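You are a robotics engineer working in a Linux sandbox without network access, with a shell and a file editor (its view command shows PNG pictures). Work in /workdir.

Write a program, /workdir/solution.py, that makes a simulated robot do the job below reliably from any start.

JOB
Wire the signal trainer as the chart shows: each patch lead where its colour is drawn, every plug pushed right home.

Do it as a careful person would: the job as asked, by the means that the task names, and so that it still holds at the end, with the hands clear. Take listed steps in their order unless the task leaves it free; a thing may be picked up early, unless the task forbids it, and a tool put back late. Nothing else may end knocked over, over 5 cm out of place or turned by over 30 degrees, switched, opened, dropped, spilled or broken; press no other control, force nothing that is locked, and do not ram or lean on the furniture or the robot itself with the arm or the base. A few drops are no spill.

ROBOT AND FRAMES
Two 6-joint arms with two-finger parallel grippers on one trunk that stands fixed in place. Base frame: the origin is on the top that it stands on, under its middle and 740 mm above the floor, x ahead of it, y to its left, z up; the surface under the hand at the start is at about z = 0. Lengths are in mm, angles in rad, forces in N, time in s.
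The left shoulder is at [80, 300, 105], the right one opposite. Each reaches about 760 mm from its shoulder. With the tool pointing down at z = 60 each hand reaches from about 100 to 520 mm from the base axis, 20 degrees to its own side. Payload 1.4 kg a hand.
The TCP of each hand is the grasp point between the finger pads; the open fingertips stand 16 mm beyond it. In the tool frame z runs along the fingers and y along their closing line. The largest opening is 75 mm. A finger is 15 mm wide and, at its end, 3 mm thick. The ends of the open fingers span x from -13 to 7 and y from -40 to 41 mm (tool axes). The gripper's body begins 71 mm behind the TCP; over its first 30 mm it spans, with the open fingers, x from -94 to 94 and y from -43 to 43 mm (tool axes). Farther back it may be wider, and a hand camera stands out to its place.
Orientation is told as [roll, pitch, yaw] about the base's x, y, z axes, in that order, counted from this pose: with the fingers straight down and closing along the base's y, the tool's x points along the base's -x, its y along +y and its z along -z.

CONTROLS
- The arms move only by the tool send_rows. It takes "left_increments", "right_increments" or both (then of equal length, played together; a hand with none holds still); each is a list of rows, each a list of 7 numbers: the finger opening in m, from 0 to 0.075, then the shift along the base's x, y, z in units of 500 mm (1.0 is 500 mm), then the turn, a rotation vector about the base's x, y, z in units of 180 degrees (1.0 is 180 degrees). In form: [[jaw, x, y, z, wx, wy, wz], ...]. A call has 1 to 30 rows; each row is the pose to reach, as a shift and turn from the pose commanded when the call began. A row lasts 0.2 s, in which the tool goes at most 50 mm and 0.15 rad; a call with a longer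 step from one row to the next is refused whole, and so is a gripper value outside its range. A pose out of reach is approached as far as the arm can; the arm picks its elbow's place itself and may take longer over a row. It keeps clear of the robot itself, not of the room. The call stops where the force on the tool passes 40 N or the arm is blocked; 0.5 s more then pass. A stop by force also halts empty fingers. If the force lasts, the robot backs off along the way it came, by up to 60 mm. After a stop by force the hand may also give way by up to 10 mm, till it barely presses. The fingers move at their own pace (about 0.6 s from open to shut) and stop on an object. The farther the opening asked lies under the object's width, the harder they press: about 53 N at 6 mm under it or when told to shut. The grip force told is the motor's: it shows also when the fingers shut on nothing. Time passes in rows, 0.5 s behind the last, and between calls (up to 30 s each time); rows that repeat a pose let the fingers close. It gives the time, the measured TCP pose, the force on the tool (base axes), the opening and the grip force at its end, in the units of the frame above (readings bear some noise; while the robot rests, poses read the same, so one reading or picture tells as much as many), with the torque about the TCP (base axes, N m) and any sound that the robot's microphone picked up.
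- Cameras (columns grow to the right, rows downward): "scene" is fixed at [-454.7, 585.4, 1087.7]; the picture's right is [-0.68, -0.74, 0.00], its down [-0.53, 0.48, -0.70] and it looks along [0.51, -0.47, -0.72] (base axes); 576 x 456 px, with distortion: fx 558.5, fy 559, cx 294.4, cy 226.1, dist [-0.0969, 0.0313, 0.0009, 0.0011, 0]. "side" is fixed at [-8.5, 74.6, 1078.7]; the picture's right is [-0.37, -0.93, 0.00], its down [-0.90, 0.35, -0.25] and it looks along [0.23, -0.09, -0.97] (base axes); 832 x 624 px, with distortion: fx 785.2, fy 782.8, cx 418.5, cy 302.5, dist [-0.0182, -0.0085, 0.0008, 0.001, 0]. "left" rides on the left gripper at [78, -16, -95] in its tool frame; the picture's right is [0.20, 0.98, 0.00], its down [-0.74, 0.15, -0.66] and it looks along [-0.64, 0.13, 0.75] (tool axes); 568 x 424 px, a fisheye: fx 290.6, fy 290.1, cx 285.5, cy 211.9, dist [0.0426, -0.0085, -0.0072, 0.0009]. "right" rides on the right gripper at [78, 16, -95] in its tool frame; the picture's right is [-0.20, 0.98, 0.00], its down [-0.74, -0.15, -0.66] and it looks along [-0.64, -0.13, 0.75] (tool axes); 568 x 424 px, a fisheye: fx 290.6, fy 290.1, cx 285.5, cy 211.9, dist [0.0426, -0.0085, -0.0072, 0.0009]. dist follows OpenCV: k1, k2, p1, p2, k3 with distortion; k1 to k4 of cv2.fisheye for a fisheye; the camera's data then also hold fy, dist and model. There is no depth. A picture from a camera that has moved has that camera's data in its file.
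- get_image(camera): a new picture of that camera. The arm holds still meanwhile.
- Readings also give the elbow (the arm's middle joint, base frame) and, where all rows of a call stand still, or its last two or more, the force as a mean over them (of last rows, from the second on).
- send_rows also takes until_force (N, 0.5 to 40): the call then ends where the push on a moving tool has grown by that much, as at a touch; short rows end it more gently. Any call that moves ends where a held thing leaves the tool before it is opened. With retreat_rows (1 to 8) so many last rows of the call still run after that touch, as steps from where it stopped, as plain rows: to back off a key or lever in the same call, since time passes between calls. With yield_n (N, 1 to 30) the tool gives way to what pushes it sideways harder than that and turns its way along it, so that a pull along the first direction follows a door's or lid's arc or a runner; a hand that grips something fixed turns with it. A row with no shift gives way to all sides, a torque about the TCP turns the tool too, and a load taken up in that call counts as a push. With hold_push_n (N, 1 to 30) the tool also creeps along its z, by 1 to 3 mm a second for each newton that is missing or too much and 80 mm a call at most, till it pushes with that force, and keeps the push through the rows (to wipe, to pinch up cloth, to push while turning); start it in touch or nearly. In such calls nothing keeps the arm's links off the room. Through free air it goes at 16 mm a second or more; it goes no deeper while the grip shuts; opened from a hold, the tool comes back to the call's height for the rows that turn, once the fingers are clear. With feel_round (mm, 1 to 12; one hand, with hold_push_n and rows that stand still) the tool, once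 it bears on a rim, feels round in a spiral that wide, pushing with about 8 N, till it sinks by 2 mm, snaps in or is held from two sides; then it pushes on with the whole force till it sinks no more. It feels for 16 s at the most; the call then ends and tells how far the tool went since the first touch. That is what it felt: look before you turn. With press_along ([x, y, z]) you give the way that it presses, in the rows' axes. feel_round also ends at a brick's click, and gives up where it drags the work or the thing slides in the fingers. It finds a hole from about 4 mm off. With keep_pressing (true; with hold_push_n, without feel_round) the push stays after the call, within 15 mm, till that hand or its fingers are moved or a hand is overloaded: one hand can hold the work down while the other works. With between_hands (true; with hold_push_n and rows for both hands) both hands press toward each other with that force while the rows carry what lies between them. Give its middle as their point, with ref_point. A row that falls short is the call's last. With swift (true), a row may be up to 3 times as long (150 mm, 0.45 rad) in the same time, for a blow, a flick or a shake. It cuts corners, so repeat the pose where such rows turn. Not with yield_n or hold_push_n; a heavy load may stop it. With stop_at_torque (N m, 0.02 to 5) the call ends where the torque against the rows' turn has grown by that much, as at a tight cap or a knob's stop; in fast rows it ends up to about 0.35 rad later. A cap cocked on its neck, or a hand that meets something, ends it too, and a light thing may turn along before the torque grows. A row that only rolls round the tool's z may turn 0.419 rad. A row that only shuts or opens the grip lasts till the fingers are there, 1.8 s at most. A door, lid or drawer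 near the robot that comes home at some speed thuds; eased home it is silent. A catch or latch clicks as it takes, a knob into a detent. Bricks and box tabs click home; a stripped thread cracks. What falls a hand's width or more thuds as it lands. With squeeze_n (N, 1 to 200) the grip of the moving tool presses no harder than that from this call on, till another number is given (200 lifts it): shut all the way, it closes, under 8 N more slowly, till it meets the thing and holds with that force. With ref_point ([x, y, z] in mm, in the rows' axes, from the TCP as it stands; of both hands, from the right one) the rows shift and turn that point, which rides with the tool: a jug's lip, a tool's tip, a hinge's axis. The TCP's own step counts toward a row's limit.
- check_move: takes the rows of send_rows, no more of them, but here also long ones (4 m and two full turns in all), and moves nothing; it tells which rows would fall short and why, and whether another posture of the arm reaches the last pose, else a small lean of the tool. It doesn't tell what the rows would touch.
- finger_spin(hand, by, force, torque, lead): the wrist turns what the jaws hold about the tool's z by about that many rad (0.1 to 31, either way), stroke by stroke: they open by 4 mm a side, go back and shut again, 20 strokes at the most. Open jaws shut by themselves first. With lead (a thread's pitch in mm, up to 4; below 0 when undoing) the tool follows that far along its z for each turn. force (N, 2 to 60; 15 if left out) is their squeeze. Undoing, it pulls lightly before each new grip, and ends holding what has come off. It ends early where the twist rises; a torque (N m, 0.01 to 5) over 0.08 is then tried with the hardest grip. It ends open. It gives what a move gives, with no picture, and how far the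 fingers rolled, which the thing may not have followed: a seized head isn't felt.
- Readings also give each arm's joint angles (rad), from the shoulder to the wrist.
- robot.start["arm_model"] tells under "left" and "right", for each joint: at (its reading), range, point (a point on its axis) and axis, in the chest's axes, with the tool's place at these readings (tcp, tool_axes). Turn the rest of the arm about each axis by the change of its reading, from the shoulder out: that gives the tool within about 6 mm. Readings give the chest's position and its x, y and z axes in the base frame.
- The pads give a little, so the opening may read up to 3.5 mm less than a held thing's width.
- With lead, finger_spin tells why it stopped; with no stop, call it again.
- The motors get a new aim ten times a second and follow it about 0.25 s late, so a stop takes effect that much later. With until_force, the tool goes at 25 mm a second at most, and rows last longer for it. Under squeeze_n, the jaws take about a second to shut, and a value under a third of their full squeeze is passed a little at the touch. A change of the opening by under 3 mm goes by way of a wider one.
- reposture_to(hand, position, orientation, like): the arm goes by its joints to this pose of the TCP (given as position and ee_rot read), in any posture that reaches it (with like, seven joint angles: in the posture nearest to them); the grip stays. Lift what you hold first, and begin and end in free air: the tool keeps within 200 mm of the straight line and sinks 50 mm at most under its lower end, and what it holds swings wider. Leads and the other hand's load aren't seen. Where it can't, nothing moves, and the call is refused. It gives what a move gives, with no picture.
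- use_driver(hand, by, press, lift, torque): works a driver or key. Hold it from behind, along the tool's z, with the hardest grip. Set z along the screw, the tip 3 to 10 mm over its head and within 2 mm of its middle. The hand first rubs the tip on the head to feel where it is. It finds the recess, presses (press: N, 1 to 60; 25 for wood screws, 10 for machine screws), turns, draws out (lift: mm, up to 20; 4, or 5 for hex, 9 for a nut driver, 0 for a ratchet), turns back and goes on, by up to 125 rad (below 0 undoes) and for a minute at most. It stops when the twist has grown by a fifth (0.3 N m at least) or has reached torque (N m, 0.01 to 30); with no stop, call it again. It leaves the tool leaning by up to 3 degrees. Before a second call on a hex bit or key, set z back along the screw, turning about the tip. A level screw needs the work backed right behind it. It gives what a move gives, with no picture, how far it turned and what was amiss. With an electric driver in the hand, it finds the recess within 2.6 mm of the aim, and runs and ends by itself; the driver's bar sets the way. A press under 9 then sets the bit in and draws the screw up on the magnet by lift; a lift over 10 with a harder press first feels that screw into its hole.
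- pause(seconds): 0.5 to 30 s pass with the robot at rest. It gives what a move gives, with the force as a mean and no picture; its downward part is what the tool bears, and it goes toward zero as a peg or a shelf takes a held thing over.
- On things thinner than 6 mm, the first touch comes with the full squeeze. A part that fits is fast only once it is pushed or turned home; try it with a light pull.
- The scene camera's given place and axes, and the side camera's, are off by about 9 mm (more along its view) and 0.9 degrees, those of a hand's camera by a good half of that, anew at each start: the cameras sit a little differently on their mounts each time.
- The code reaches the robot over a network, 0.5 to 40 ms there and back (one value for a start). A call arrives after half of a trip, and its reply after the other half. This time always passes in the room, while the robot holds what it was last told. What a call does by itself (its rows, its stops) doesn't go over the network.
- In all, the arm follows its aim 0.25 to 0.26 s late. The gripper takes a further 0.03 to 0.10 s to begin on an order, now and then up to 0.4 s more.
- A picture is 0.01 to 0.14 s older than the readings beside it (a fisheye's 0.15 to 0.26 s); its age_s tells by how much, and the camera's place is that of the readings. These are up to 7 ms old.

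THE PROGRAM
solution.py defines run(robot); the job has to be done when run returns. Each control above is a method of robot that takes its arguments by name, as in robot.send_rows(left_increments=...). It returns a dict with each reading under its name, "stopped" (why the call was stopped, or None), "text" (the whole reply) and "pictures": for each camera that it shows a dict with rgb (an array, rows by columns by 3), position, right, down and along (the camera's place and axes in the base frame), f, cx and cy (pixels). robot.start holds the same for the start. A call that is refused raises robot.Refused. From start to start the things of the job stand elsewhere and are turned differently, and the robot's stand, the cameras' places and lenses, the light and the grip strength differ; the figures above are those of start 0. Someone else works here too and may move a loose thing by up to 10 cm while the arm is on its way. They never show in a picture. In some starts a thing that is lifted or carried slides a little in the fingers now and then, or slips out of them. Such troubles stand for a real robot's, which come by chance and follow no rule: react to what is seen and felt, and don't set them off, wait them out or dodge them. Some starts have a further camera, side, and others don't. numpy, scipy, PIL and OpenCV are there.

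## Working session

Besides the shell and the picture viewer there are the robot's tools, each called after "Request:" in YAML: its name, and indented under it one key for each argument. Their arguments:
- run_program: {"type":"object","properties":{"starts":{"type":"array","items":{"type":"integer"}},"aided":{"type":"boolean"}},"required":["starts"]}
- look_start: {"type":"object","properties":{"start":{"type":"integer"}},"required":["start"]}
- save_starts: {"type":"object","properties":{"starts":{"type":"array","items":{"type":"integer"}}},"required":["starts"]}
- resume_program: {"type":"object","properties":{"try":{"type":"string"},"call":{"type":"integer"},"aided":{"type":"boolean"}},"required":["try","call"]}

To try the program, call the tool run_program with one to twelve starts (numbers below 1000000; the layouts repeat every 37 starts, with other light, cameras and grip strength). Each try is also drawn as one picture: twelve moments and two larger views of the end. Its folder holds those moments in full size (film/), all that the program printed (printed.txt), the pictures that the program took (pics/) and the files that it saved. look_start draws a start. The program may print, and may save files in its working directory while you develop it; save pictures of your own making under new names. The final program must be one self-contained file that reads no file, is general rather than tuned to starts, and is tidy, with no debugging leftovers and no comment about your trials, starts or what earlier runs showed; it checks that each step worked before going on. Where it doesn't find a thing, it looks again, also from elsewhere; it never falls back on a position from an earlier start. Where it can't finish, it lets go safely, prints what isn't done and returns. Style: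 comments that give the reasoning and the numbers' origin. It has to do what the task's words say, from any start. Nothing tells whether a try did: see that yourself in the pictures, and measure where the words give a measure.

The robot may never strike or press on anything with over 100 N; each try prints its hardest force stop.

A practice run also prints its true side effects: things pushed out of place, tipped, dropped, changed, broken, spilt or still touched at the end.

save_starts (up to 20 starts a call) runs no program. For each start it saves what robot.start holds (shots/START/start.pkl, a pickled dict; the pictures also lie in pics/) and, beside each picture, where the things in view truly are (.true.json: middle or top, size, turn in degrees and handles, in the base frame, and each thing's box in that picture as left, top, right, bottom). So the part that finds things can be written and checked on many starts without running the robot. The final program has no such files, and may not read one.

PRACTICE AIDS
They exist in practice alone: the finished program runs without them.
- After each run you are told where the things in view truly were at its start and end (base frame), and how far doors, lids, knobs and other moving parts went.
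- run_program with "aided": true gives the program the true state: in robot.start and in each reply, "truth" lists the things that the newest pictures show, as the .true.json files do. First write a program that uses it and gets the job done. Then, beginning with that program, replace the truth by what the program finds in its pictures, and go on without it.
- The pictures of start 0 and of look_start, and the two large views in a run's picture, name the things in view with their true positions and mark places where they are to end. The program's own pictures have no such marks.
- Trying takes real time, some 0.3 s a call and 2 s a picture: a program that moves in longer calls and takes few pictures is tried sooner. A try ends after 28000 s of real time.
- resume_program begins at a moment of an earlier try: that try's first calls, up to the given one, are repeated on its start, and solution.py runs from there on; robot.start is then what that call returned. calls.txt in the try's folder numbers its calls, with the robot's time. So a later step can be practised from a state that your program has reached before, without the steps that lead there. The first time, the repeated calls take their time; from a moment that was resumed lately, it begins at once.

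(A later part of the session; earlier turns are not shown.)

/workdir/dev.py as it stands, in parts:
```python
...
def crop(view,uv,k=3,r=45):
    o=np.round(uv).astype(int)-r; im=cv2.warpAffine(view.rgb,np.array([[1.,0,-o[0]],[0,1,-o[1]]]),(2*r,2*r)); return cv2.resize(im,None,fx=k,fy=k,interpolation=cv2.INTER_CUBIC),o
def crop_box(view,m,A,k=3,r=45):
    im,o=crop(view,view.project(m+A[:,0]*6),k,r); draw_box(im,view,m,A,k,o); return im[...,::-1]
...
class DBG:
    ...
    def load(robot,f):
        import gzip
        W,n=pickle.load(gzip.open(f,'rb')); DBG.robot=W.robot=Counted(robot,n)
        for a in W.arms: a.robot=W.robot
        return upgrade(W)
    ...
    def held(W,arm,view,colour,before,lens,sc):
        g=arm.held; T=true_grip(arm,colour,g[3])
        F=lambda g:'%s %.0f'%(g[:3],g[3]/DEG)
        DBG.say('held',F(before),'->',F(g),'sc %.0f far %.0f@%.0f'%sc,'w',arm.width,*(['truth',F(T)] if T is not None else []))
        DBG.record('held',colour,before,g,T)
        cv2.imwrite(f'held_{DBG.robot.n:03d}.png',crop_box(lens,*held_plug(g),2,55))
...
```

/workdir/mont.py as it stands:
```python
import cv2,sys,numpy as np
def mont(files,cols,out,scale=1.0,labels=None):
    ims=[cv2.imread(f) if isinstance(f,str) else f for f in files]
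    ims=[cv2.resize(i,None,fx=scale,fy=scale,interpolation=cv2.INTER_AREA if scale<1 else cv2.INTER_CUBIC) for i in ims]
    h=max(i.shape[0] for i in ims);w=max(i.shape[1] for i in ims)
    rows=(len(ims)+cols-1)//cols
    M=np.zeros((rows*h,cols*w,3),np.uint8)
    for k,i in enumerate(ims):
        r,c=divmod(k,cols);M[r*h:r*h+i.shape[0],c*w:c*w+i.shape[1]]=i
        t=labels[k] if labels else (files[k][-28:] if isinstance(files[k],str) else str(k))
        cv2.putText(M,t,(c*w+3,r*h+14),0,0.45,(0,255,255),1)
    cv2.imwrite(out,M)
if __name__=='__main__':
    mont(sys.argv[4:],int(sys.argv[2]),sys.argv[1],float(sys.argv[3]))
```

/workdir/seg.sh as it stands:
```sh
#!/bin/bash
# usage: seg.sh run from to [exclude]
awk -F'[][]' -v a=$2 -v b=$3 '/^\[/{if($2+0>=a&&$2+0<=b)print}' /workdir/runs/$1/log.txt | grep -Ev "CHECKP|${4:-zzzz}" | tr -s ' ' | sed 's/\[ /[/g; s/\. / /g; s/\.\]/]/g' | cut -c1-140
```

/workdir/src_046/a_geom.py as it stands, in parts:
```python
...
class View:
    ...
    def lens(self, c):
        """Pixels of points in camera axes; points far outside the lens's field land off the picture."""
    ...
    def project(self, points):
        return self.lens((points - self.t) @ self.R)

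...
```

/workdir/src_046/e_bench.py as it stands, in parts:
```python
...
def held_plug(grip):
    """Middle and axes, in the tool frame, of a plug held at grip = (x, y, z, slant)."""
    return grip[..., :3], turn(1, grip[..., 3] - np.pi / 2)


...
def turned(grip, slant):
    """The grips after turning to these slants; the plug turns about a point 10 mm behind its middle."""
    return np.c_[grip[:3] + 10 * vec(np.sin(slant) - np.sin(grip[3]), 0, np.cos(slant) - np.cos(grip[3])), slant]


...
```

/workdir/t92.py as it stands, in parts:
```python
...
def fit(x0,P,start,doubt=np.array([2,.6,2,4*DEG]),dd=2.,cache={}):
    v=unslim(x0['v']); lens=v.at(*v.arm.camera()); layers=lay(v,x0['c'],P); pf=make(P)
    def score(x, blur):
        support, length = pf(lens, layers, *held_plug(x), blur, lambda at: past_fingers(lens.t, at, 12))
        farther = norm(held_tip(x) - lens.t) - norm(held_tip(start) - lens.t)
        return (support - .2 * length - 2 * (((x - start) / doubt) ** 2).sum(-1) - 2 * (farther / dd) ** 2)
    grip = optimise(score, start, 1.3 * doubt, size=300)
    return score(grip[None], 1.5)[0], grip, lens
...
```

```bash
cd /workdir; cat src/d_plug.py; cat t92.py
```

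```text
# ---------------------------------------------------------------- seeing plugs

# A plug's frame lies in the middle of its square body, x toward the pin's tip.
HALF_BODY = np.array([13., 6., 6.])
ROUNDING = 1.5
TIP = 30.
# Shares of red, green and blue under white balance, and how far from them a pixel may lie.
HUES = {'red': ((.66, .18, .16), .36), 'yellow': ((.485, .40, .115), .26),
        'blue': ((.175, .29, .535), .22), 'green': ((.215, .49, .295), .16),
        'white': ((.333, .333, .333), .055), 'black': ((.333, .333, .333), .15)}
BRIGHT, GREYS = ('red', 'yellow', 'blue', 'green'), ('black', 'white')
TABLE_HUE = np.array([.30, .366, .334])


def smooth(image, sigma):
    return cv2.GaussianBlur(image, (0, 0), sigma)


def ramp(x, zero, one):
    return np.clip((x - zero) / (one - zero), 0, 1)


def colour_layers(view, colour, floor=0.):
    """Layers: how well a pixel fits a lead's colour, then its shade and two hue measures."""
    rgb = smooth(view.rgb.astype(np.float32), .6) / view.arm.white.astype(np.float32) + 1.5
    hue, shade = rgb / rgb.sum(-1, keepdims=True), np.log(rgb.mean(-1))
    centre, reach = HUES[colour]
    fits = ramp(norm(hue - centre), reach, .3 * reach)
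    if colour in GREYS:
        # Shade is judged against the table nearby, which evens out shadows and exposure.
        table = (norm(hue - TABLE_HUE) < .022)[::4, ::4].astype(np.float32)
        usual = (shade[::4, ::4] * table).sum() / table.sum() if table.sum() > 200 else np.percentile(shade, 85) - .5
        level = (smooth(shade[::4, ::4] * table, 5) + .02 * usual) / (smooth(table, 5) + .02)
        above = shade - cv2.resize(level, shade.shape[::-1])
        if colour == 'white':
            fits = fits * ramp(above, -.25, .2)
            if floor:                   # lying on the white panel, it only shows against its own shadow
                fits = fits * ramp(shade - smooth(shade * fits, 20) / (smooth(fits, 20) + 1e-4), -.06, .06)
        else:                           # a deep shadow is as dark as the plug, but it is still green
            grey = ramp(hue[..., 1], TABLE_HUE[1], 1 / 3)
            fits = fits * ramp(above, 0, -.4) * ramp(grey - .55 * above, .6, 1.05)
    return np.dstack([fits, shade / .4, (hue[..., 1] - hue[..., 0]) / .066,
                      (hue[..., 1] - hue[..., 2]) / .1]).astype(np.float32)


def all_layers(view):
    return {colour: colour_layers(view, colour) for colour in HUES}


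class Clutter:
    """Tells for points of the table or the panel how plainly a lead covers them in all of some views."""

    def __init__(self, bench, views):
        self.bench, self.maps = bench, []
        for view in views:
            fits = np.array([colour_layers(view, colour)[..., 0] for colour in HUES]) * view.sight
            self.maps.append((view, np.dstack([fits.max(0), fits[:4].max(0)])))     # the panel is white and black

    def __call__(self, points):
        floor = self.bench.floor(points)
        points = points * [1, 1, 0] + (floor[..., None] + 6) * UP
        covered = np.min([ramp(sample(fits, view.project(points)), .3, .7) for view, fits in self.maps], 0)
        return np.where(floor > 0, covered[..., 1], covered[..., 0])


def plug_axes(x):
    """x: middle (3), bearing of the pin, its dip, roll about it."""
    return turn(2, x[..., 3]) @ turn(1, x[..., 4]) @ turn(0, x[..., 5])


def plug_fit(view, layers, middle, axes, blur, shows=lambda points: 1.):
    """(support, length) of the outlines of plugs at many poses: support / length is 1 at best.

    The outline of the body and the sleeve behind it must part the lead's colour from other
    colours; the bare pin must differ from what lies beside it and beyond its tip. Only what
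    `shows` past the fingers counts.
    """
    ray = unit(middle - view.t)[:, None]
    edges = inv(axes)
    across = np.cross(ray, edges)
    seen, across = norm(across), unit(across)
    corner = (np.sign(across @ axes) * (1 - np.eye(3)) * (HALF_BODY - ROUNDING)) @ edges + ROUNDING * across
    which = [0] * 5 + [1, 1, 2, 2]
    along = edges[:, which] * np.array([-10, -5, 0, 5, 10, -3.3, 3.3, -3.3, 3.3])[:, None]
    axis, side = edges[:, :1], across[:, :1]
    along = np.concatenate([along, axis * np.array([-16., -19.5, -25.])[:, None]], 1)
    rim = np.concatenate([corner[:, which], side * np.array([3.7, 2.8, 1.8])[:, None]], 1)
    out = across[:, which + [0] * 3]
    depth = np.minimum(blur, np.r_[[9.] * 9, 3.7, 2.8, 1.8])[:, None]
    points = middle[:, None] + np.array([[along + s * (rim + d * out) for s in (1, -1)] for d in (-depth, blur)])
    inside, outside = sample(layers, view.project(points))[..., 0]
    weight = seen[:, which + [0] * 3] * np.r_[[5.] * 9, 3, 3, 3] * shows(points[0]) * np.ones_like(inside)
    support, length = ((inside - outside) * weight).sum((0, 2)), weight.sum((0, 2))

    onward = np.cross(side, ray)
    pin = axis * np.array([19., 22.5, 26., TIP - 1])[:, None]
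    pin[:, 3:] -= onward * (blur - .6)
    beyond = axis * (TIP - 1) + onward * (blur + 1)
    points = np.concatenate([pin - .7 * side, pin + .7 * side, pin - (2.5 + blur) * side,
                             pin + (2.5 + blur) * side, beyond], 1)
    f = sample(layers, view.project(middle[:, None] + points))[..., 1:]
    f, beyond = f[:, :16].reshape(-1, 4, 4, 3), f[:, 16]

    def differs(a, b):
        return np.tanh(norm(a - b))
    stands_out = (np.minimum(differs(f[:, :2], f[:, 2:3]), differs(f[:, :2], f[:, 3:])).mean(1)
                  * ramp(norm(f[:, :2, :, 1:]).mean(1), 2., 1.))
    ends = np.minimum(differs(beyond, f[:, 2, 3]), differs(beyond, f[:, 3, 3]))
    # Seen from behind, the body hides the pin's root, or all of it.
    clear = (np.array([19., 22.5, 26., TIP - 1]) - HALF_BODY[0]) * seen[:, :1] - 6 * (ray * axis).sum(-1)
    weight = np.array([6., 6., 6., 12.]) * ramp(clear, 0, 1.5) * shows(middle[:, None] + pin)
    return support + (stands_out * weight).sum(1) - ends * weight[:, 3], length + weight.sum(1)


def reversed_by(view, layers, middle, axis):
    """0 to 1: how much more plainly a cable runs on from the plug's tip than from its rear."""
    ray = unit(middle - view.t)
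    side = unit(np.cross(ray, axis))
    angle = np.arange(-60, 61, 10)[:, None, None] * DEG
    along, across = (np.cos(a) * np.cross(side, ray) + np.sin(a) * side for a in (angle, angle + np.pi / 2))
    line = TIP * axis + along * np.array([4., 8, 12, 16])[:, None]
    on, left, right = (sample(layers, view.project(middle + np.array([line + d * across, -line - d * across])))[..., 0]
                       for d in (0, 4, -4))
    tip, rear = (on - np.maximum(left, right)).mean(-1).max(-1)
    return np.clip(tip - rear, 0, 1)


def optimise(score, x, spread, rounds=14, size=240):
    """Cross-entropy search; score(population, blur) is asked with ever sharper outlines."""
    random = np.random.default_rng(0)
    shape = np.diag(spread)
    for blur in np.geomspace(2.5, .7, rounds):
        population = x + random.standard_normal((size, len(x))) @ shape
        best = population[np.argsort(-score(population, blur))[:size // 8]]
        cov = .7 * (best - x).T @ (best - x) / len(best) + .3 * shape.T @ shape
        x, shape = best.mean(0), np.linalg.cholesky(cov + 1e-12 * np.eye(len(x))).T
    return x


def resting_height(x):
    """Height of a plug's middle over the surface on which its body or its pin rests."""
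    down = plug_axes(x)[..., 2, :]
    return np.maximum(abs(down) @ (HALF_BODY - ROUNDING) + ROUNDING, 2 - (TIP - 1) * down[..., 0])


def fit_plug(sights, x, floor, freedom):
    """Refines a plug's pose x in (view, layers) pairs; returns it and its worst fit in them.

    With `freedom` near 0 the plug lies flat at the height `floor`; at 1 its cable may have
    tipped it up, rolled it or lifted it off.
    """
    def fits(population, blur):
        return np.array([plug_fit(v, layers, population[:, :3], plug_axes(population), blur)
                         for v, layers in sights])

    def score(population, blur):
        support, length = np.swapaxes(fits(population, blur), 0, 1)
        lifted = population[:, 2] - floor - resting_height(population)
        return ((support - .3 * length).sum(0) - 4 * np.log1p((lifted / 2) ** 2) - 3 * np.minimum(lifted + 2, 0) ** 2
                - 2 * ((population[:, 4:] / freedom / [.3, .45]) ** 2).sum(1))
    best = optimise(score, x, [2.5, 2.5, 1 + 2 * freedom, .2, .2 * freedom, .3 * freedom], rounds=16)
    support, length = fits(best[None], 1.5)[..., 0].T
    backward = np.mean([reversed_by(*sight, best[:3], plug_axes(best)[:, 0]) for sight in sights])
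    return best, (support / length).min() - .35 * backward


def plug_candidates(view, layers, middles):
    """The few poses, at these middles and of any heading, that best fit a flat plug."""
    i, angle = combos(np.arange(len(middles)), np.arange(24) * np.pi / 12)
    poses = np.c_[middles[i], angle, np.zeros((len(i), 2))]
    fits = np.concatenate([np.divide(*plug_fit(view, layers, part[:, :3], plug_axes(part), 2.5))
                           for part in np.array_split(poses, len(poses) // 4000 + 1)])
    chosen = []
    while len(chosen) < 8 and fits.max() > .25:
        chosen.append(poses[fits.argmax()])
        fits[(norm(poses[:, :3] - chosen[-1][:3]) < 14) & (np.cos(angle - chosen[-1][3]) > 0)] = 0
    return chosen


# How far a plug may stand proud of its socket (mm), and how it may be turned in it.
RISES, TWISTS = np.arange(-1, 7.1, .25), np.arange(0, 90, 5) * DEG
COLLAR_HEIGHT = 1.3
PROUD = 1.4                         # a plug that is home measures up to 1 mm, one on a cable 1.8 to 3.5


def seat_fit(view, layers, socket, colour):
    """How plainly a plug's lower edge shows over the socket's collar, for each twist and rise.

    The view is told in the trainer's frame, with the layers of all colours. Whatever its colour,
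    the collar is darker than the plug, in whose shadow it lies. From 28 to 55 degrees above the
    panel, this tells the rise to 0.5 mm; other views count for nothing.
    """
    others = [layers[c][..., 0] for c in BRIGHT if c != colour and c[0] != COLLARS[socket]]
    layers = np.dstack([layers[colour][..., :2], (1 - np.max(others, 0)) * view.sight])
    ray = unit(SOCKETS[socket] - view.t)
    face = (TWISTS[:, None] + np.arange(4) * np.pi / 2)[:, None, :, None]
    out, along = heading(face), heading(face + np.pi / 2)
    below = unit(np.cross(along, ray))
    below *= np.sign((below * (out - UP)).sum(-1, keepdims=True))
    edge = (SOCKETS[socket] + (6 - ROUNDING) * out + np.linspace(-3.6, 3.6, 7)[:, None] * along + ROUNDING * below
            + (COLLAR_HEIGHT + ROUNDING + RISES)[:, None, None, None] * UP)
    below = below * max(.6, 1.2 * norm(SOCKETS[socket] - view.t) / view.focal[0])
    body, inside, outside = (sample(layers, view.project(p)) for p in (edge + 4 * UP, edge - below, edge + below))
    weight = ramp(-out @ unit(ray * [1, 1, 0]), .3, 1) * body[..., 0] * outside[..., 2]
    telling = ramp(abs(np.arcsin(-ray[2]) - 41 * DEG), 18 * DEG, 12 * DEG) * (norm(SOCKETS[socket] - view.t) < 280)
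    return (np.tanh(np.maximum(inside - outside, 0)[..., 1]) * weight).mean(-1).sum(-1) * telling


def foot_cables(view, layers, socket, colour):
    """Whether a cable shows, and whether it would, for each bright colour and point round a plug's foot.

    An arch may cross such a point in one view, but only a cable that lies there does so in all.
    """
    ring = SOCKETS[socket] + 8.5 * heading(np.arange(24) * np.pi / 12) + 2.5 * UP
    along = np.arange(-10, 50, 1.5)[:, None]
    line = ring + along[..., None] * unit(view.t - ring) - SOCKETS[socket]
    in_plug = (norm(line[..., :2]) < np.where(line[..., 2] < 30, 8.3, 4)) & (line[..., 2] > -.5) & (line[..., 2] < 40)
    hidden, backed = (in_plug & (along > 0)).any(0), (in_plug & (along <= 0)).any(0)
    uv = view.project(ring)
    covers = np.array([ramp(sample(layers[c], uv)[..., 0], .15, .6) for c in BRIGHT])
    alike = np.array([[c == colour or c[0] == COLLARS[socket]] for c in BRIGHT])
    telling = (~hidden & ~(backed & alike) & ((covers.max(0) < .5) | (covers > .5))
               & (sample(view.sight, uv) > 0) & (norm(view.t - SOCKETS[socket]) < 300))
    return np.array([covers * telling, telling])


def standing(view, layers, socket):
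    """How plainly a plug stands in a socket: over 0.7 in a free view, under 0.5 if the socket is bare."""
    points = SOCKETS[socket] + np.array([[0, 2, 4], [16, 20, 24]])[..., None, None] * UP + 3 * heading(np.arange(6) * np.pi / 3)
    return sample(layers, view.project(points))[..., 0].mean((1, 2)).min()


def seat_of(fit, twist):
    """(plainness, twist, rise) of the best fit; a plug seldom turns from the twist it was left at."""
    fit = fit * (.7 + .3 * np.cos(4 * (TWISTS - twist)))[:, None]
    i, j = np.unravel_index(fit.argmax(), fit.shape)
    return fit[i, j], TWISTS[i], RISES[j]
from dev import *
import dev,sys
from multiprocessing import Pool
cv2.setNumThreads(1)
ALL=pickle.load(open('v/held.pkl','rb'))
src=open('src/d_plug.py').read(); a=src.index('def plug_fit'); b=src.index('def reversed_by')
def make(P):
    s=src[a:b]
    if P:
        s=s.replace("for d in (-depth, blur)])","for d in (-depth, blur, -np.minimum(depth + P['deep'], np.r_[[9.] * 9, 3.7, 2.8, 1.8][:, None]))])")
        s=s.replace("    inside, outside = sample(layers, view.project(points))[..., 0]\n",
"""    f = sample(layers, view.project(points))
    dif = lambda a, b: np.tanh(P['k'] * norm((a - b)[..., 1:] * [1, P['h'], P['h']]))
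    gate = f[0, ..., 0]
    inside, outside = gate * dif(f[0], f[1]), P['t'] * dif(f[0], f[2]) + P['g'] * (1 - gate)
""")
    g=dict(vars(dev)); g['P']=P; exec(s,g); return g['plug_fit']
def lay(v,c,P):
    L=colour_layers(v,c)
    if P:
        sh=L[...,1]*.4; top=np.percentile(sh[v.sight>0],90)
        L[...,0]=ramp(norm(L[...,2:]),P.get('hue',1.4),P.get('hue',1.4)*.5)*ramp(sh-top,-1.5,-1.0)
    return L
def fit(x0,P,start,doubt=np.array([2,.6,2,4*DEG]),dd=2.,cache={}):
    v=unslim(x0['v']); lens=v.at(*v.arm.camera()); layers=lay(v,x0['c'],P); pf=make(P)
    def score(x, blur):
        support, length = pf(lens, layers, *held_plug(x), blur, lambda at: past_fingers(lens.t, at, 12))
        farther = norm(held_tip(x) - lens.t) - norm(held_tip(start) - lens.t)
        return (support - .2 * length - 2 * (((x - start) / doubt) ** 2).sum(-1) - 2 * (farther / dd) ** 2)
    grip = optimise(score, start, 1.3 * doubt, size=300)
    return score(grip[None], 1.5)[0], grip, lens
def err(x,T,lens):
    ray=unit(held_tip(T)-lens.t); d=held_tip(x)-held_tip(T); return norm(d-ray*(d@ray))
D=[x for x in ALL if x['c']=='white' and x['home'] is not None and x['kind'] in('hover','again') and x['left']==0]
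def one(args):
    i,P=args; x0=D[i]; T=x0['home']; rng=np.random.default_rng(i); out=[]
    for j in range(3):
        start=x0['before'] if j==0 else T+rng.standard_normal(4)*[2,.3,2,4*DEG]
        s,x,lens=fit(x0,P,start,np.array([3,.6,3,6*DEG]) if j else np.array([2,.6,2,4*DEG]))
        out.append((s,err(start,T,lens),err(x,T,lens)))
    return out
if __name__=='__main__':
  with Pool(2) as Q:
    for P in eval(sys.argv[1]):
        r=np.array(Q.map(one,[(i,P) for i in range(len(D))])); print(P,len(D))
        for nm,q in(('prior',r[:,0]),('rand',r[:,1:].reshape(-1,3))):
            print('  ',nm,'score',np.percentile(q[:,0],[10,50,90]),'before',np.percentile(q[:,1],[50,75,90]),'after',np.percentile(q[:,2],[50,75,90,97]),'>2.2mm',(q[:,2]>2.2).mean().round(2))
```

```bash
cd /workdir; ./seg.sh 046_start63 1060 1345 "swing|press|pull|stroke|peck|plans|plugs" | head -110; grep -o "heard.*" -h runs/046_*/log.txt | sort | uniq -c | sort -rn | head
```

```text
[1061] rises 11:7.0/15 8:0.2/79 10:1.2/23 9:1.2/91
[1061] travel right way 165 0 to [-74.7 -159.4 163.1]
[1067] rises 11:5.8/29 6:7.0/42 7:1.5/26 13:1.0/26 12:1.2/58
[1067] travel right way 165 0 to [-12.1 -72.1 160.2]
[1070] rises 11:0.8/58 3:7.0/13
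[1070] travel right way 165 0 to [-81.6 -104.5 163.1]
[1073] rises 11:5.2/33 10:1.2/10 6:1.0/84 7:1.8/30 13:0.8/47 5:6.2/64 12:1.5/71
[1073] travel right way 165 0 to [4.6 -29.9 160.2]
[1077] rises 11:0.2/65 6:2.2/51 5:0.8/44 12:1.2/54
[1077] travel right way 0 0 to [-25.4 -56.6 184.9]
[1080] rises 6:1.2/75 13:1.8/14
[1080] == EXAMINED 24 {2: (10, [], 'g50'), 11: (9, [2.0, 0.5, 1.75, 1.25, 1.25, 1.0, 0.25, 0.75, 5.25, 0.25], 'b97'), 3: (10, [0.75], 'y50')
[1080] == RESEAT 11
[1080] travel right way 165 0 to [-67.9 -17.4 121.2]
[1083] sight 11 tip-hole [-3 0.6 59.1] mouth-kin [0.4 0 -0.2]
[1084] about it [-1.3 1.4 -0.2] [-0.8 -1.2 4.8]
[1085] gripped it 11.0
[1088] heard pop
[1088] == STIR 26
[1104] STUCK (np.float64(64.0), 5)
[1108] sway 2.08
[1112] heard snap
[1115] HOME grip [1.5 0.3 16.6] 12 side 4 tip err [0.9 -2.3 -1.1]
[1117] rises 11:0.8/66
[1117] == SEATED green 11
[1119] == RESEAT 9
[1119] travel right way 165 0 to [-68.1 73.2 120.9]
[1124] sight 9 tip-hole [0 -1.3 61.2] mouth-kin [0.8 1.2 0.2]
[1125] about it [0.5 0.6 -1.7] [0.2 -1.4 3.7]
[1126] gripped it 11.2
[1128] heard pop
[1128] == STIR 26
[1144] heard snap
[1146] HOME grip [3.8 2.3 12.2] 19 side -4 tip err [0.5 -0.4 1.1]
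[1148] rises 9:-0.2/93
[1148] == SEATED blue 9
[1150] travel right way 165 0 to [-88.5 -27.1 160.2]
[1154] rises 11:1.5/34 9:1.2/52
[1154] travel right way 165 0 to [-89.2 81.8 160.2]
[1158] rises 11:6.5/19 9:1.0/77
[1158] travel right way 165 0 to [-71.1 3.7 160.2]
[1161] rises 11:0.5/65
[1161] travel right way 0 0 to [-78.2 -39.1 160.2]
[1164] rises 11:1.2/46 9:1.8/39
[1164] == EXAMINED 4 {11: (9, [1.5, 0.5, 1.25], 'b91'), 9: (10, [1.25, 1.0, 1.75], 'r50')}
[1164] == WRING blue 9 right 120.0 side 156.47 21.0
[1164] travel right way 165 0 to [-69.7 77.2 120.9]
[1169] sight 9 tip-hole [-1.9 -2 62.1] mouth-kin [0.9 0.1 -0.2]
[1170] about it [-0.8 1.8 0.5] [-1.1 -1.1 6.3]
[1171] gripped it 11.5
[1183] == RESEAT 11
[1183] travel right way 165 0 to [-67.9 -17.4 121.2]
[1184] heard pop
[1188] sight 11 tip-hole [0.8 1.2 62.3] mouth-kin [0.4 -0.9 0.1]
[1189] about it [-1.5 -1.1 0.1] [1.4 1.9 4.8]
[1190] gripped it 11.2
[1193] heard pop
[1193] == STIR 26
[1211] SETBACK the plug slipped from the fingers
[1213] outside
[1216] travel right way 165 0 to [-60 10.9 170.4]
[1219] trainer [0.7 0.7 0.3] [0]
[1219] travel right way 165 0 to [-97.9 102 149 ]
[1222] travel right way 165 0 to [-44.1 -29.4 152.2]
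[1226] travel right way 165 0 to [-4.2 25.8 149 ]
[1229] travel right way 165 0 to [-0.2 -109.7 145.8]
[1234] travel right way 165 0 to [-59.5 -15.2 152.6]
[1238] travel right way 0 0 to [-51.4 -13.7 152.8]
[1240] travel right way 165 0 to [-178.2 -60.9 149 ]
[1244] travel right way 165 0 to [50.6 205.3 145.8]
[1251] travel right way 165 0 to [-17.2 -64 149 ]
[1257] travel right way 165 0 to [-65.3 221.6 142.1]
[1263] travel right way 165 0 to [-12.7 -52.2 149 ]
[1270] travel right way 165 0 to [-67.5 237.4 145.8]
[1276] travel right way 165 0 to [-13.6 -132.6 149 ]
[1283] travel right way 165 0 to [-89.4 108.2 149 ]
[1289] travel right way 165 0 to [57 -96.2 142.1]
[1294] SETBACK no loose green plug was found
[1296] outside
[1299] travel right way 165 0 to [-60 10.9 170.4]
[1303] trainer [0.9 0.4 0.2] [0]
[1303] == REHANG green
[1303] travel right way 165 0 to [-36.6 68.8 184.9]
[1305] rises 2:1.8/14
[1305] travel right way 165 0 to [-90 -19.2 160.2]
[1308] rises 2:1.5/13
[1308] travel right way 165 0 to [-11.9 32.7 160.2]
[1311] rises 2:0.8/16
[1311] travel right way 165 0 to [-78.2 -39.1 160.2]
[1314] rises
[1314] travel right way 165 0 to [-3.6 75.3 160.2]
[1319] rises 2:1.2/22
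[1319] travel right way 165 0 to [-145.2 -47.4 163.1]
[1324] rises
[1324] == EXAMINED 6 {2: (10, [], 'r50'), 11: (0, [], 'g50')}
[1324] travel right way 165 0 to [0 50.1 121.1]
[1329] sight 2 tip-hole [0.1 -2.3 62.4] mouth-kin [1 0.6 -0.8]
[1330] about it [3 1.5 -2.9] [-1 -1.8 3.9]
[1331] about it [0.5 1.2 -3.3] [5 -2.3 2.1]
[1332] about it [-0.2 0.7 -1.7] [1.7 -0.8 -3.2]
[1333] gripped it 11.5
[1336] heard pop
[1336] travel right way 135 0 to [1.3 53.4 500 ]
[1341] == SNAG 3 6 [8 8 31 72 -6 -11] tcp [32 41 342] F [-1.4 -2.1 -8.7]
[1343] outside
[1344] SETBACK the right arm was held up on its way
    179 heard snap
     41 heard pop
      4 heard thud
```

```bash
cd /workdir; ./seg.sh 046_start63 1171 1213 "plans|plugs" | head -60; cat pf.py | head -30; ls runs/046_start63/pics | awk -F_ '$1>=0' | wc -l
```

```text
[1171] gripped it 11.5
[1172] swing [-0 -1.1 0.1] [6 10 21 22 20 21] [2.1 2.3 6.2] 11.3
[1173] swing [0.2 -0.5 -0.2] [8 7 17 16 21 31] [0.7 2.7 5.1] 11.3
[1174] swing [1 -0.9 -0.2] [2 20 18 14 15 35] [-3.5 1.4 9 ] 11.3
[1175] swing [1.6 -0.6 0.1] [3 11 5 11 15 31] [-5.6 2.3 1.2] 11.3
[1176] swing [1.7 -0.5 -0.2] [1 11 6 13 7 28] [-4.4 2.1 1.7] 11.3
[1177] swing [1.7 0.2 0.1] [4 12 6 14 10 36] [-4.4 1.3 1.9] 11.3
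[1178] swing [2 0.5 -0.1] [3 1 3 6 5 27] [-4.8 2.5 1.6] 11.3
[1179] swing [1.6 1.1 -0.3] [4 0 3 4 18 29] [-5.4 1.2 2 ] 11.2
[1180] press 14 [-0.1 1 -18.8] [-2.5 0.2 19.2] 
[1183] == RESEAT 11
[1183] travel right way 165 0 to [-67.9 -17.4 121.2]
[1184] heard pop
[1188] sight 11 tip-hole [0.8 1.2 62.3] mouth-kin [0.4 -0.9 0.1]
[1189] about it [-1.5 -1.1 0.1] [1.4 1.9 4.8]
[1190] gripped it 11.2
[1191] pull 6.0 14.82 [-2.1 0.7 -10.6]
[1192] pull 10.0 12.93 [-1.3 -1.4 -12.3]
[1193] heard pop
[1193] pull 14.0 -10.17 [0.9 0 -3.1]
[1193] == STIR 26
[1194] stroke [-5.6 -25.4 0 ] end [9.1 -0.2 3 ] [5.9 -1.9 -1 ]
[1195] stroke [5.6 25.4 0 ] end [10.2 0.3 3.2] [5.9 0.3 2.1]
[1196] stroke [25.4 -5.6 0 ] end [11.5 -0.5 3.6] [6.9 0.9 3.3]
[1197] stroke [-22.5 5 0 ] end [11.3 0.1 3.5] [-4.1 0.4 -1.4]
[1205] peck 3.69 [6 -0.6 3.7] [1 2.1 3.7]
[1206] press 10 [6.4 0.4 3.4] [3.6 -0.3 13.5] 
[1207] pull 0.0 0.1 [-1.2 0.5 -13.1]
[1208] pull 4.0 -1.01 [-0.8 0.4 -15.2]
[1209] pull 8.0 -1.3 [-1.6 1.1 -19.2]
[1210] pull 12.0 -1.6 [-2.4 1.3 -22.7]
[1211] SETBACK the plug slipped from the fingers
[1213] outside
from dev import *
import sys
# usage: pf.py run cols start:call,call : whole hand views
ims=[];L=[]
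for a in sys.argv[3:]:
    s,ns=a.split(':'); R={r[0]:r for r in records(f'runs/{sys.argv[1]}_start{s}') if r[1]=='view'}
    for n in map(int,ns.split(',')):
        k=min(R,key=lambda k:abs(k-n)); ims.append(unslim(R[k][2]).rgb[...,::-1].copy()); L.append(f'{s}:{k}')
mont(ims,int(sys.argv[2]),'v/a.png',1,labels=L)
618
```

```bash
cd /workdir; python3 pf.py 046 3 63:1164,1169,1188,1219,1222,1226 2>&1 | tail -3
```

```text
(no output)
```

View /workdir/v/a.png

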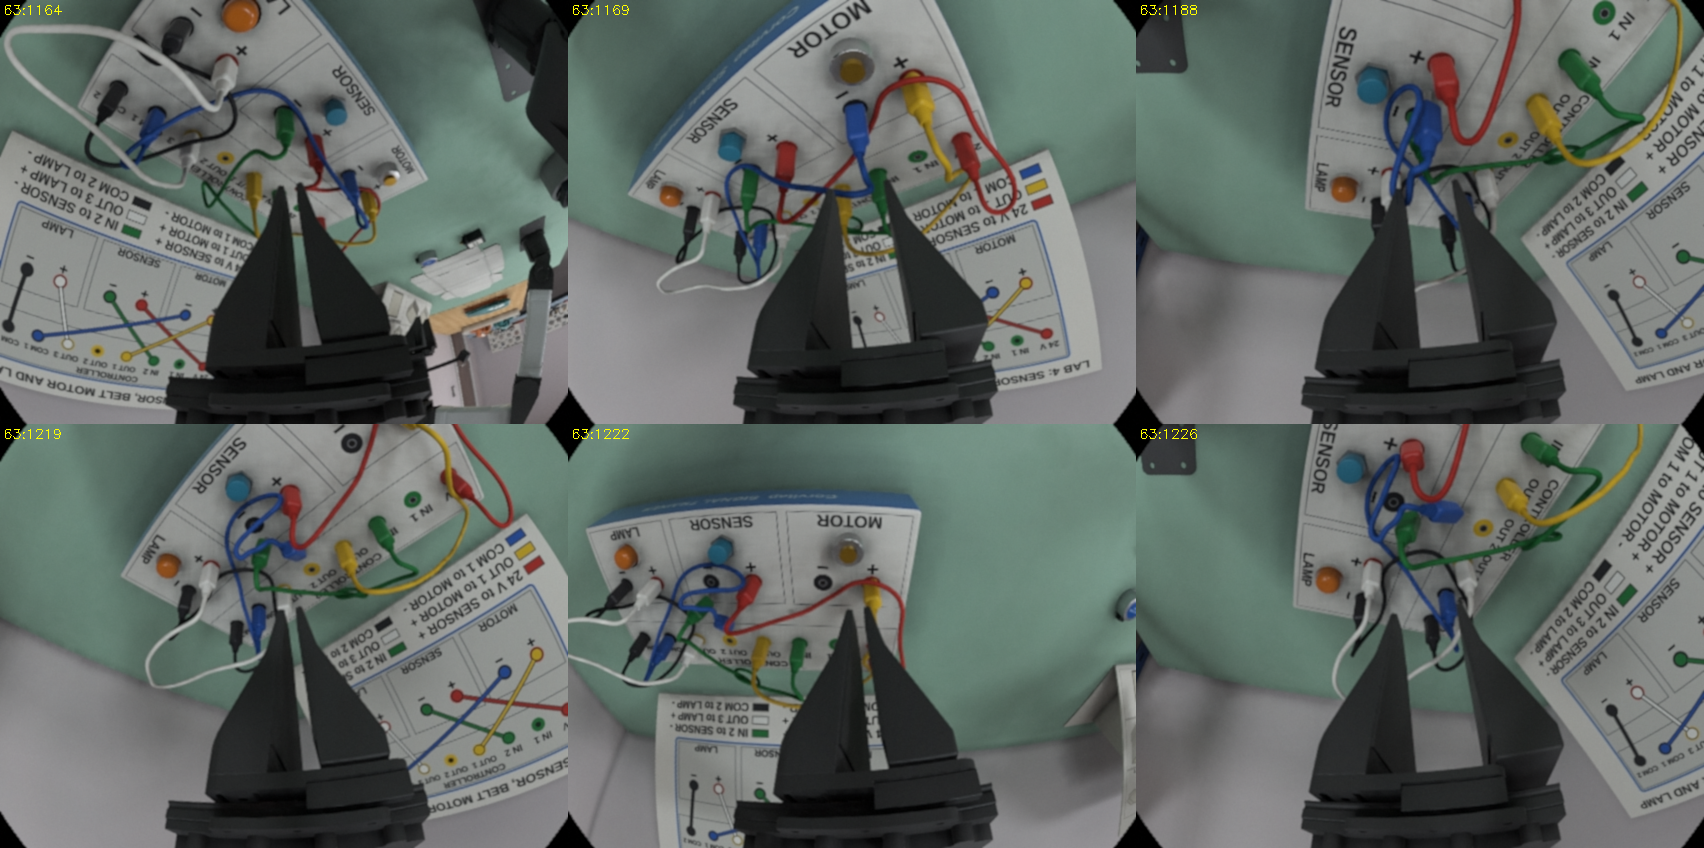

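```bash
cd /workdir; cat t68.py; for r in 044 045 046; do python3 t68.py $r 2>&1 | cut -c1-170 | head -40; done
```

```text
from dev import *
import re,sys,ast
# examinations: suspicious sockets with their true heights
for d in sorted(glob.glob(f'runs/{sys.argv[1]}_start*')):
    log=open(d+'/log.txt').read(); V=[r for r in records(d) if r[1]=='view']
    C=[int(x) for x in re.findall(r'\[(\d+)\] CHECKPOINT',log)]
    for m in re.finditer(r'\[(\d+)\] == EXAMINED (\d+) (.*)',log):
        n=int(m.group(1)); E=ast.literal_eval(m.group(3)); c0=max(c for c in C if c<n); Z={}
        for r in V:
            if c0<r[0]<=n:
                for t in r[2].truth or []:
                    if 'banana' in t['name']:
                        l=(np.array(t['centre'])-r[3])@turn(2,r[4]); k=norm(SOCKETS[:,:2]-l[:2]).argmin()
                        if norm(SOCKETS[k,:2]-l[:2])<12 and 57<l[2]<70: Z[int(k)]=int(t['centre'][2])
        nxt=min([int(x) for x in re.findall(r'\[(\d+)\] == EXAMINED',log) if int(x)>n]+[99999])
        RS=[int(s) for c,s in re.findall(r'\[(\d+)\] == RESEAT (\d+)',log) if n<=int(c)<nxt]
        if len(E)>2: print(d[-2:],n,'v'+m.group(2),' | '.join('%s%d z%s %s %s'%('*'*(i in RS),i,Z.get(i),e[2],str(e[1]).replace(' ','')) for i,e in E.items() if i in RS or Z.get(i,0)>60 or int(e[2][1:])>87))
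37 1141 v19 
39 1399 v17 *3 z60 g77 [6.25]
40 836 v13 *3 z63 g95 [2.75,4.0,2.75]
40 1257 v17 3 z61 y85 [0.75,-0.75,0.5,0.25,2.5,0.25]
42 803 v15 *5 z60 b77 [1.0,6.0,4.0,7.0]
42 904 v18 
47 911 v22 8 z61 r50 [1.5,1.0,1.0,1.25,1.25,1.0,1.25]
48 1325 v18 *3 z63 r93 [3.5,3.5,3.0,5.0,3.0] | *9 z63 y95 [2.0,3.0,2.75,2.5,1.75,1.0,2.75,2.75,2.0] | *5 z60 b72 [4.75,7.0,7.0]
48 1512 v15 *3 z62 r94 [2.0,4.5,4.5,2.25] | 9 z60 y95 [0.0,0.75,0.25,0.5,0.5,0.25]
48 1635 v19 3 z62 r89 [2.0,2.0,1.5] | 9 z61 y95 [0.25,1.0,0.5,0.5,0.75,0.5]
53 997 v18 6 z60 b89 [0.75,0.75,1.0,0.5,0.25,0.0,3.75,0.25,0.5]
55 825 v21 *2 z61 y58 [0.75,2.0,1.5]
55 987 v24 
61 1053 v15 *11 z60 b96 [0.75,6.75,0.75,0.75,7.0] | *3 z63 r89 [3.75,2.75,2.5,4.5]
61 1194 v17 *2 z60 y85 [1.5] | *11 z60 b95 [1.25,6.0,1.0,1.0,0.5,0.25] | *3 z63 r93 [3.5,3.25,3.25,4.0]
61 1420 v19 *3 z63 r89 [4.25,3.0,4.25,3.0]
61 1535 v15 *2 z60 g89 [1.25,1.0]
62 857 v16 *5 z63 b93 [2.75,4.0,3.75,4.75]
62 955 v19 
38 1255 v13 11 z61 g50 [1.0,0.75,0.75,0.75,1.0,1.0,0.25]
41 1779 v21 
43 992 v21 
50 993 v12 
56 1080 v17 
60 1117 v16 
76 967 v22 
83 817 v18 *11 z60 b97 [1.0,0.75] | *9 z63 r95 [1.75,3.0,2.5,1.75,1.25,2.5,1.5,2.75,2.75,2.5,2.0]
83 1045 v5 9 z60 r93 [0.25,0.75]
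85 913 v14 *0 z63 y94 [2.25,2.25,2.5]
98 1159 v19 
14 882 v19 *3 z60 g91 []
32 1104 v19 *10 z63 g91 [1.75,2.25,2.25,1.0,2.25,2.0,2.0,2.5]
44 1475 v20 *2 z62 g85 [1.5,2.25,1.25,2.75] | *3 z60 y77 [4.0] | 10 z60 y94 [0.25,0.75] | *9 z62 r94 [1.25,2.0,1.5,3.75,1.75,1.75,1.25,3.5,0.75]
45 842 v17 *3 zNone g85 [1.5,3.0,1.5]
51 917 v19 8 z60 r89 [0.5,0.0,-1.0,1.25,0.25,0.25,0.25,0.5] | 9 z61 r64 [0.75,1.25,0.5,0.75,0.5,0.5,0.5,1.25]
52 750 v14 
54 931 v20 *5 z63 b91 [4.0,3.25,3.75,3.75,3.75,3.0]
54 1299 v21 3 z60 g89 [0.5] | *5 z62 b95 [3.5,1.25,3.25,3.75,-1.0]
57 1067 v17 *3 z60 r89 []
59 1030 v18 *8 z63 r77 [3.25,2.5,2.0,2.75,1.75,2.75]
63 1080 v24 *11 z60 b97 [2.0,0.5,1.75,1.25,1.25,1.0,0.25,0.75,5.25,0.25] | 6 z61 b50 [1.25,1.5,1.25,2.25,1.0,2.25,1.25] | *9 z63 r95 [1.75,1.75,2.25,1.75,4.0,1.75,1.25,2.
```

```bash
cd /workdir; cat t91.py; python3 - <<'E'
from dev import *
ALL=pickle.load(open('v/held.pkl','rb'))
print(collections.Counter((x['c'],x['kind'],x['home'] is not None) for x in ALL if x['c'] in GREYS)); print(ALL[0].keys())
E
```

```text
from dev import *
# all held views of white/black plugs, with the kind of moment and the HOME grip that followed
D=[]
for run in ('043','044','045','046'):
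  for d in sorted(glob.glob(f'runs/{run}_start*')):
    try: R=records(d)
    except Exception: continue
    L=open(d+'/log.txt',errors='ignore').read()
    V={r[0]:r[2] for r in R if r[1]=='view'}; H=[]
    for r in R:
        if r[1]=='taken': H=[]
        if r[1]=='held' and r[2] in GREYS:
            kind='pivot' if '[%d] pivoted'%(r[0]-1) in L else 'take' if '[%d] taken'%(r[0]-1) in L else 'hover' if '[%d] hover'%(r[0]-1) in L else 'again'
            D.append(dict(run=d[5:].replace('_start',':'),n=r[0],c=r[2],v=V[r[0]],before=r[3],fit=r[4],truth=r[5],kind=kind,home=None)); H.append(D[-1])
        if r[1]=='home':
            for h in H: h['home']=r[3]; h['left']=len(H)-1-H.index(h) if 0 else sum(o['n']>h['n'] for o in H)
            H=[]
pickle.dump(D,open('v/held.pkl','wb')); print(collections.Counter((x['c'],x['kind'],x['home'] is not None) for x in D))
Counter({('black', 'pivot', True): 80, ('black', 'hover', True): 77, ('white', 'again', False): 70, ('white', 'hover', True): 69, ('white', 'pivot', True): 66, ('black', 'again', True): 51, ('white', 'again', True): 49, ('white', 'pivot', False): 41, ('white', 'hover', False): 24, ('white', 'take', True): 16, ('black', 'take', True): 13, ('black', 'again', False): 8, ('white', 'take', False): 6, ('black', 'pivot', False): 3, ('black', 'hover', False): 2})
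dict_keys(['run', 'n', 'c', 'v', 'before', 'fit', 'truth', 'kind', 'home', 'left'])
```

```bash
cd /workdir; cat > t93.py <<'E'
from t92 import *
W=[x for x in ALL if x['c']=='white' and x['kind']==sys.argv[1] and (x['home'] is None)==int(sys.argv[2])]
P=dict(k=3,h=1,t=0,g=.5)
def one(x0):
    d=np.array([3,.7,3,7*DEG]); out=[]
    for Q in (None,P):
        c=[fit(x0,Q,x0['before'],d)]+[fit(x0,Q,g,np.array([3.5,.7,3.5,8*DEG]),4.) for g in turned(x0['before'],np.arange(-60,101,40)*DEG)]
        far=max(c[1:],key=lambda f:f[0]); s,x,lens=far if far[0]>c[0][0]+10 else c[0]
        out.append((s,x,crop_box(lens,*held_plug(x),2,50)))
    raw=crop(lens,lens.project(held_plug(x)[0]+held_plug(x)[1][:,0]*6),2,50)[0][...,::-1]
    return out,raw
if __name__=='__main__':
    W=W[int(sys.argv[3]):int(sys.argv[4])]
    with Pool(2) as Q: R=Q.map(one,W)
    ims=[];L=[]
    for x0,(o,raw) in zip(W,R):
        T=x0['truth']
        ims+=[raw,o[0][2],o[1][2]]; L+=['%s:%d T%s'%(x0['run'][1:],x0['n'],'%.0f'%(T[3]/DEG) if T is not None else '')]+['%.0f @%.0f'%(s,x[3]/DEG) for s,x,_ in o]
    mont([i.copy() for i in ims],9,'v/a.png',1,labels=L)
E
time python3 t93.py pivot 1 0 21
```

```text
multiprocessing.pool.RemoteTraceback: 
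"""
Traceback (most recent call last):
  File "/workdir/t93.py", line 7, in one
    c=[fit(x0,Q,x0['before'],d)]+[fit(x0,Q,g,np.array([3.5,.7,3.5,8*DEG]),4.) for g in turned(x0['before'],np.arange(-60,101,40)*DEG)]
       ~~~^^^^^^^^^^^^^^^^^^^^^
  File "/workdir/t92.py", line 30, in fit
    grip = optimise(score, start, 1.3 * doubt, size=300)
  File "/workdir/src/d_plug.py", line 136, in optimise
    best = population[np.argsort(-score(population, blur))[:size // 8]]
                                  ~~~~~^^^^^^^^^^^^^^^^^^
  File "/workdir/t92.py", line 27, in score
    support, length = pf(lens, layers, *held_plug(x), blur, lambda at: past_fingers(lens.t, at, 12))
                      ~~^^^^^^^^^^^^^^^^^^^^^^^^^^^^^^^^^^^^^^^^^^^^^^^^^^^^^^^^^^^^^^^^^^^^^^^^^^^^
  File "<string>", line 20, in plug_fit
KeyError: 'deep'
"""

The above exception was the direct cause of the following exception:

Traceback (most recent call last):
  File "/workdir/t93.py", line 14, in <module>
    with Pool(2) as Q: R=Q.map(one,W)
                         ~~~~~^^^^^^^
KeyError: 'deep'

real	0m3.185s
user	0m4.602s
sys	0m0.520s
```

View /workdir/v/a.png

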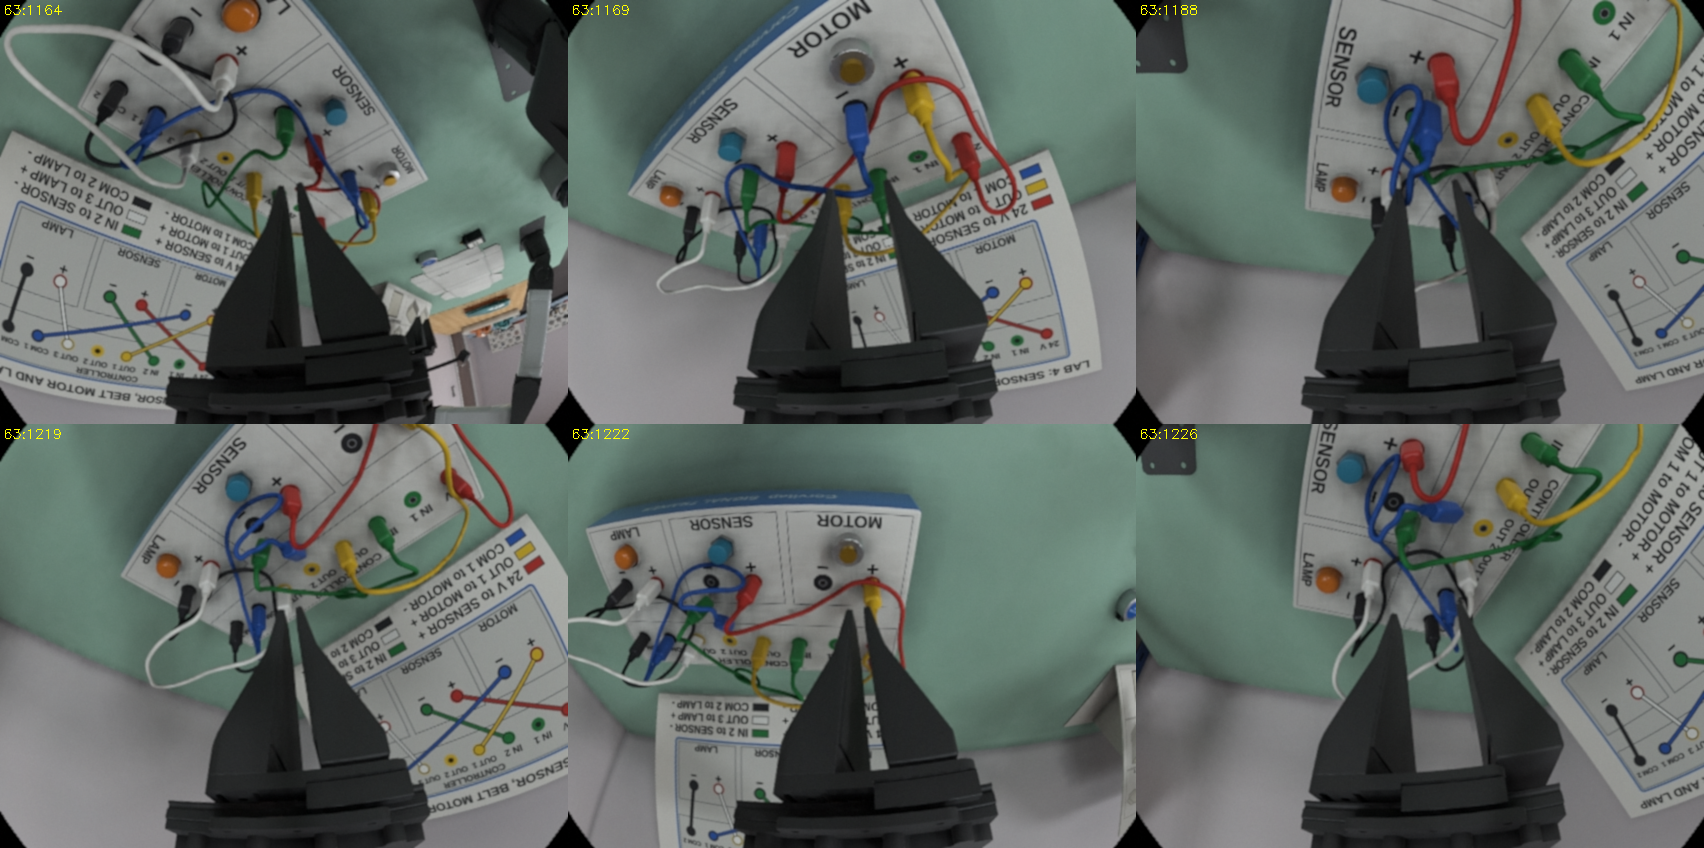

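```bash
cd /workdir; sed -i "s/P=dict(k=3,h=1,t=0,g=.5)/P=dict(k=3,h=1,t=0,g=.5,deep=2)/" t93.py; time python3 t93.py pivot 1 20 41
```

```text
real	0m15.410s
user	0m24.800s
sys	0m1.552s
```

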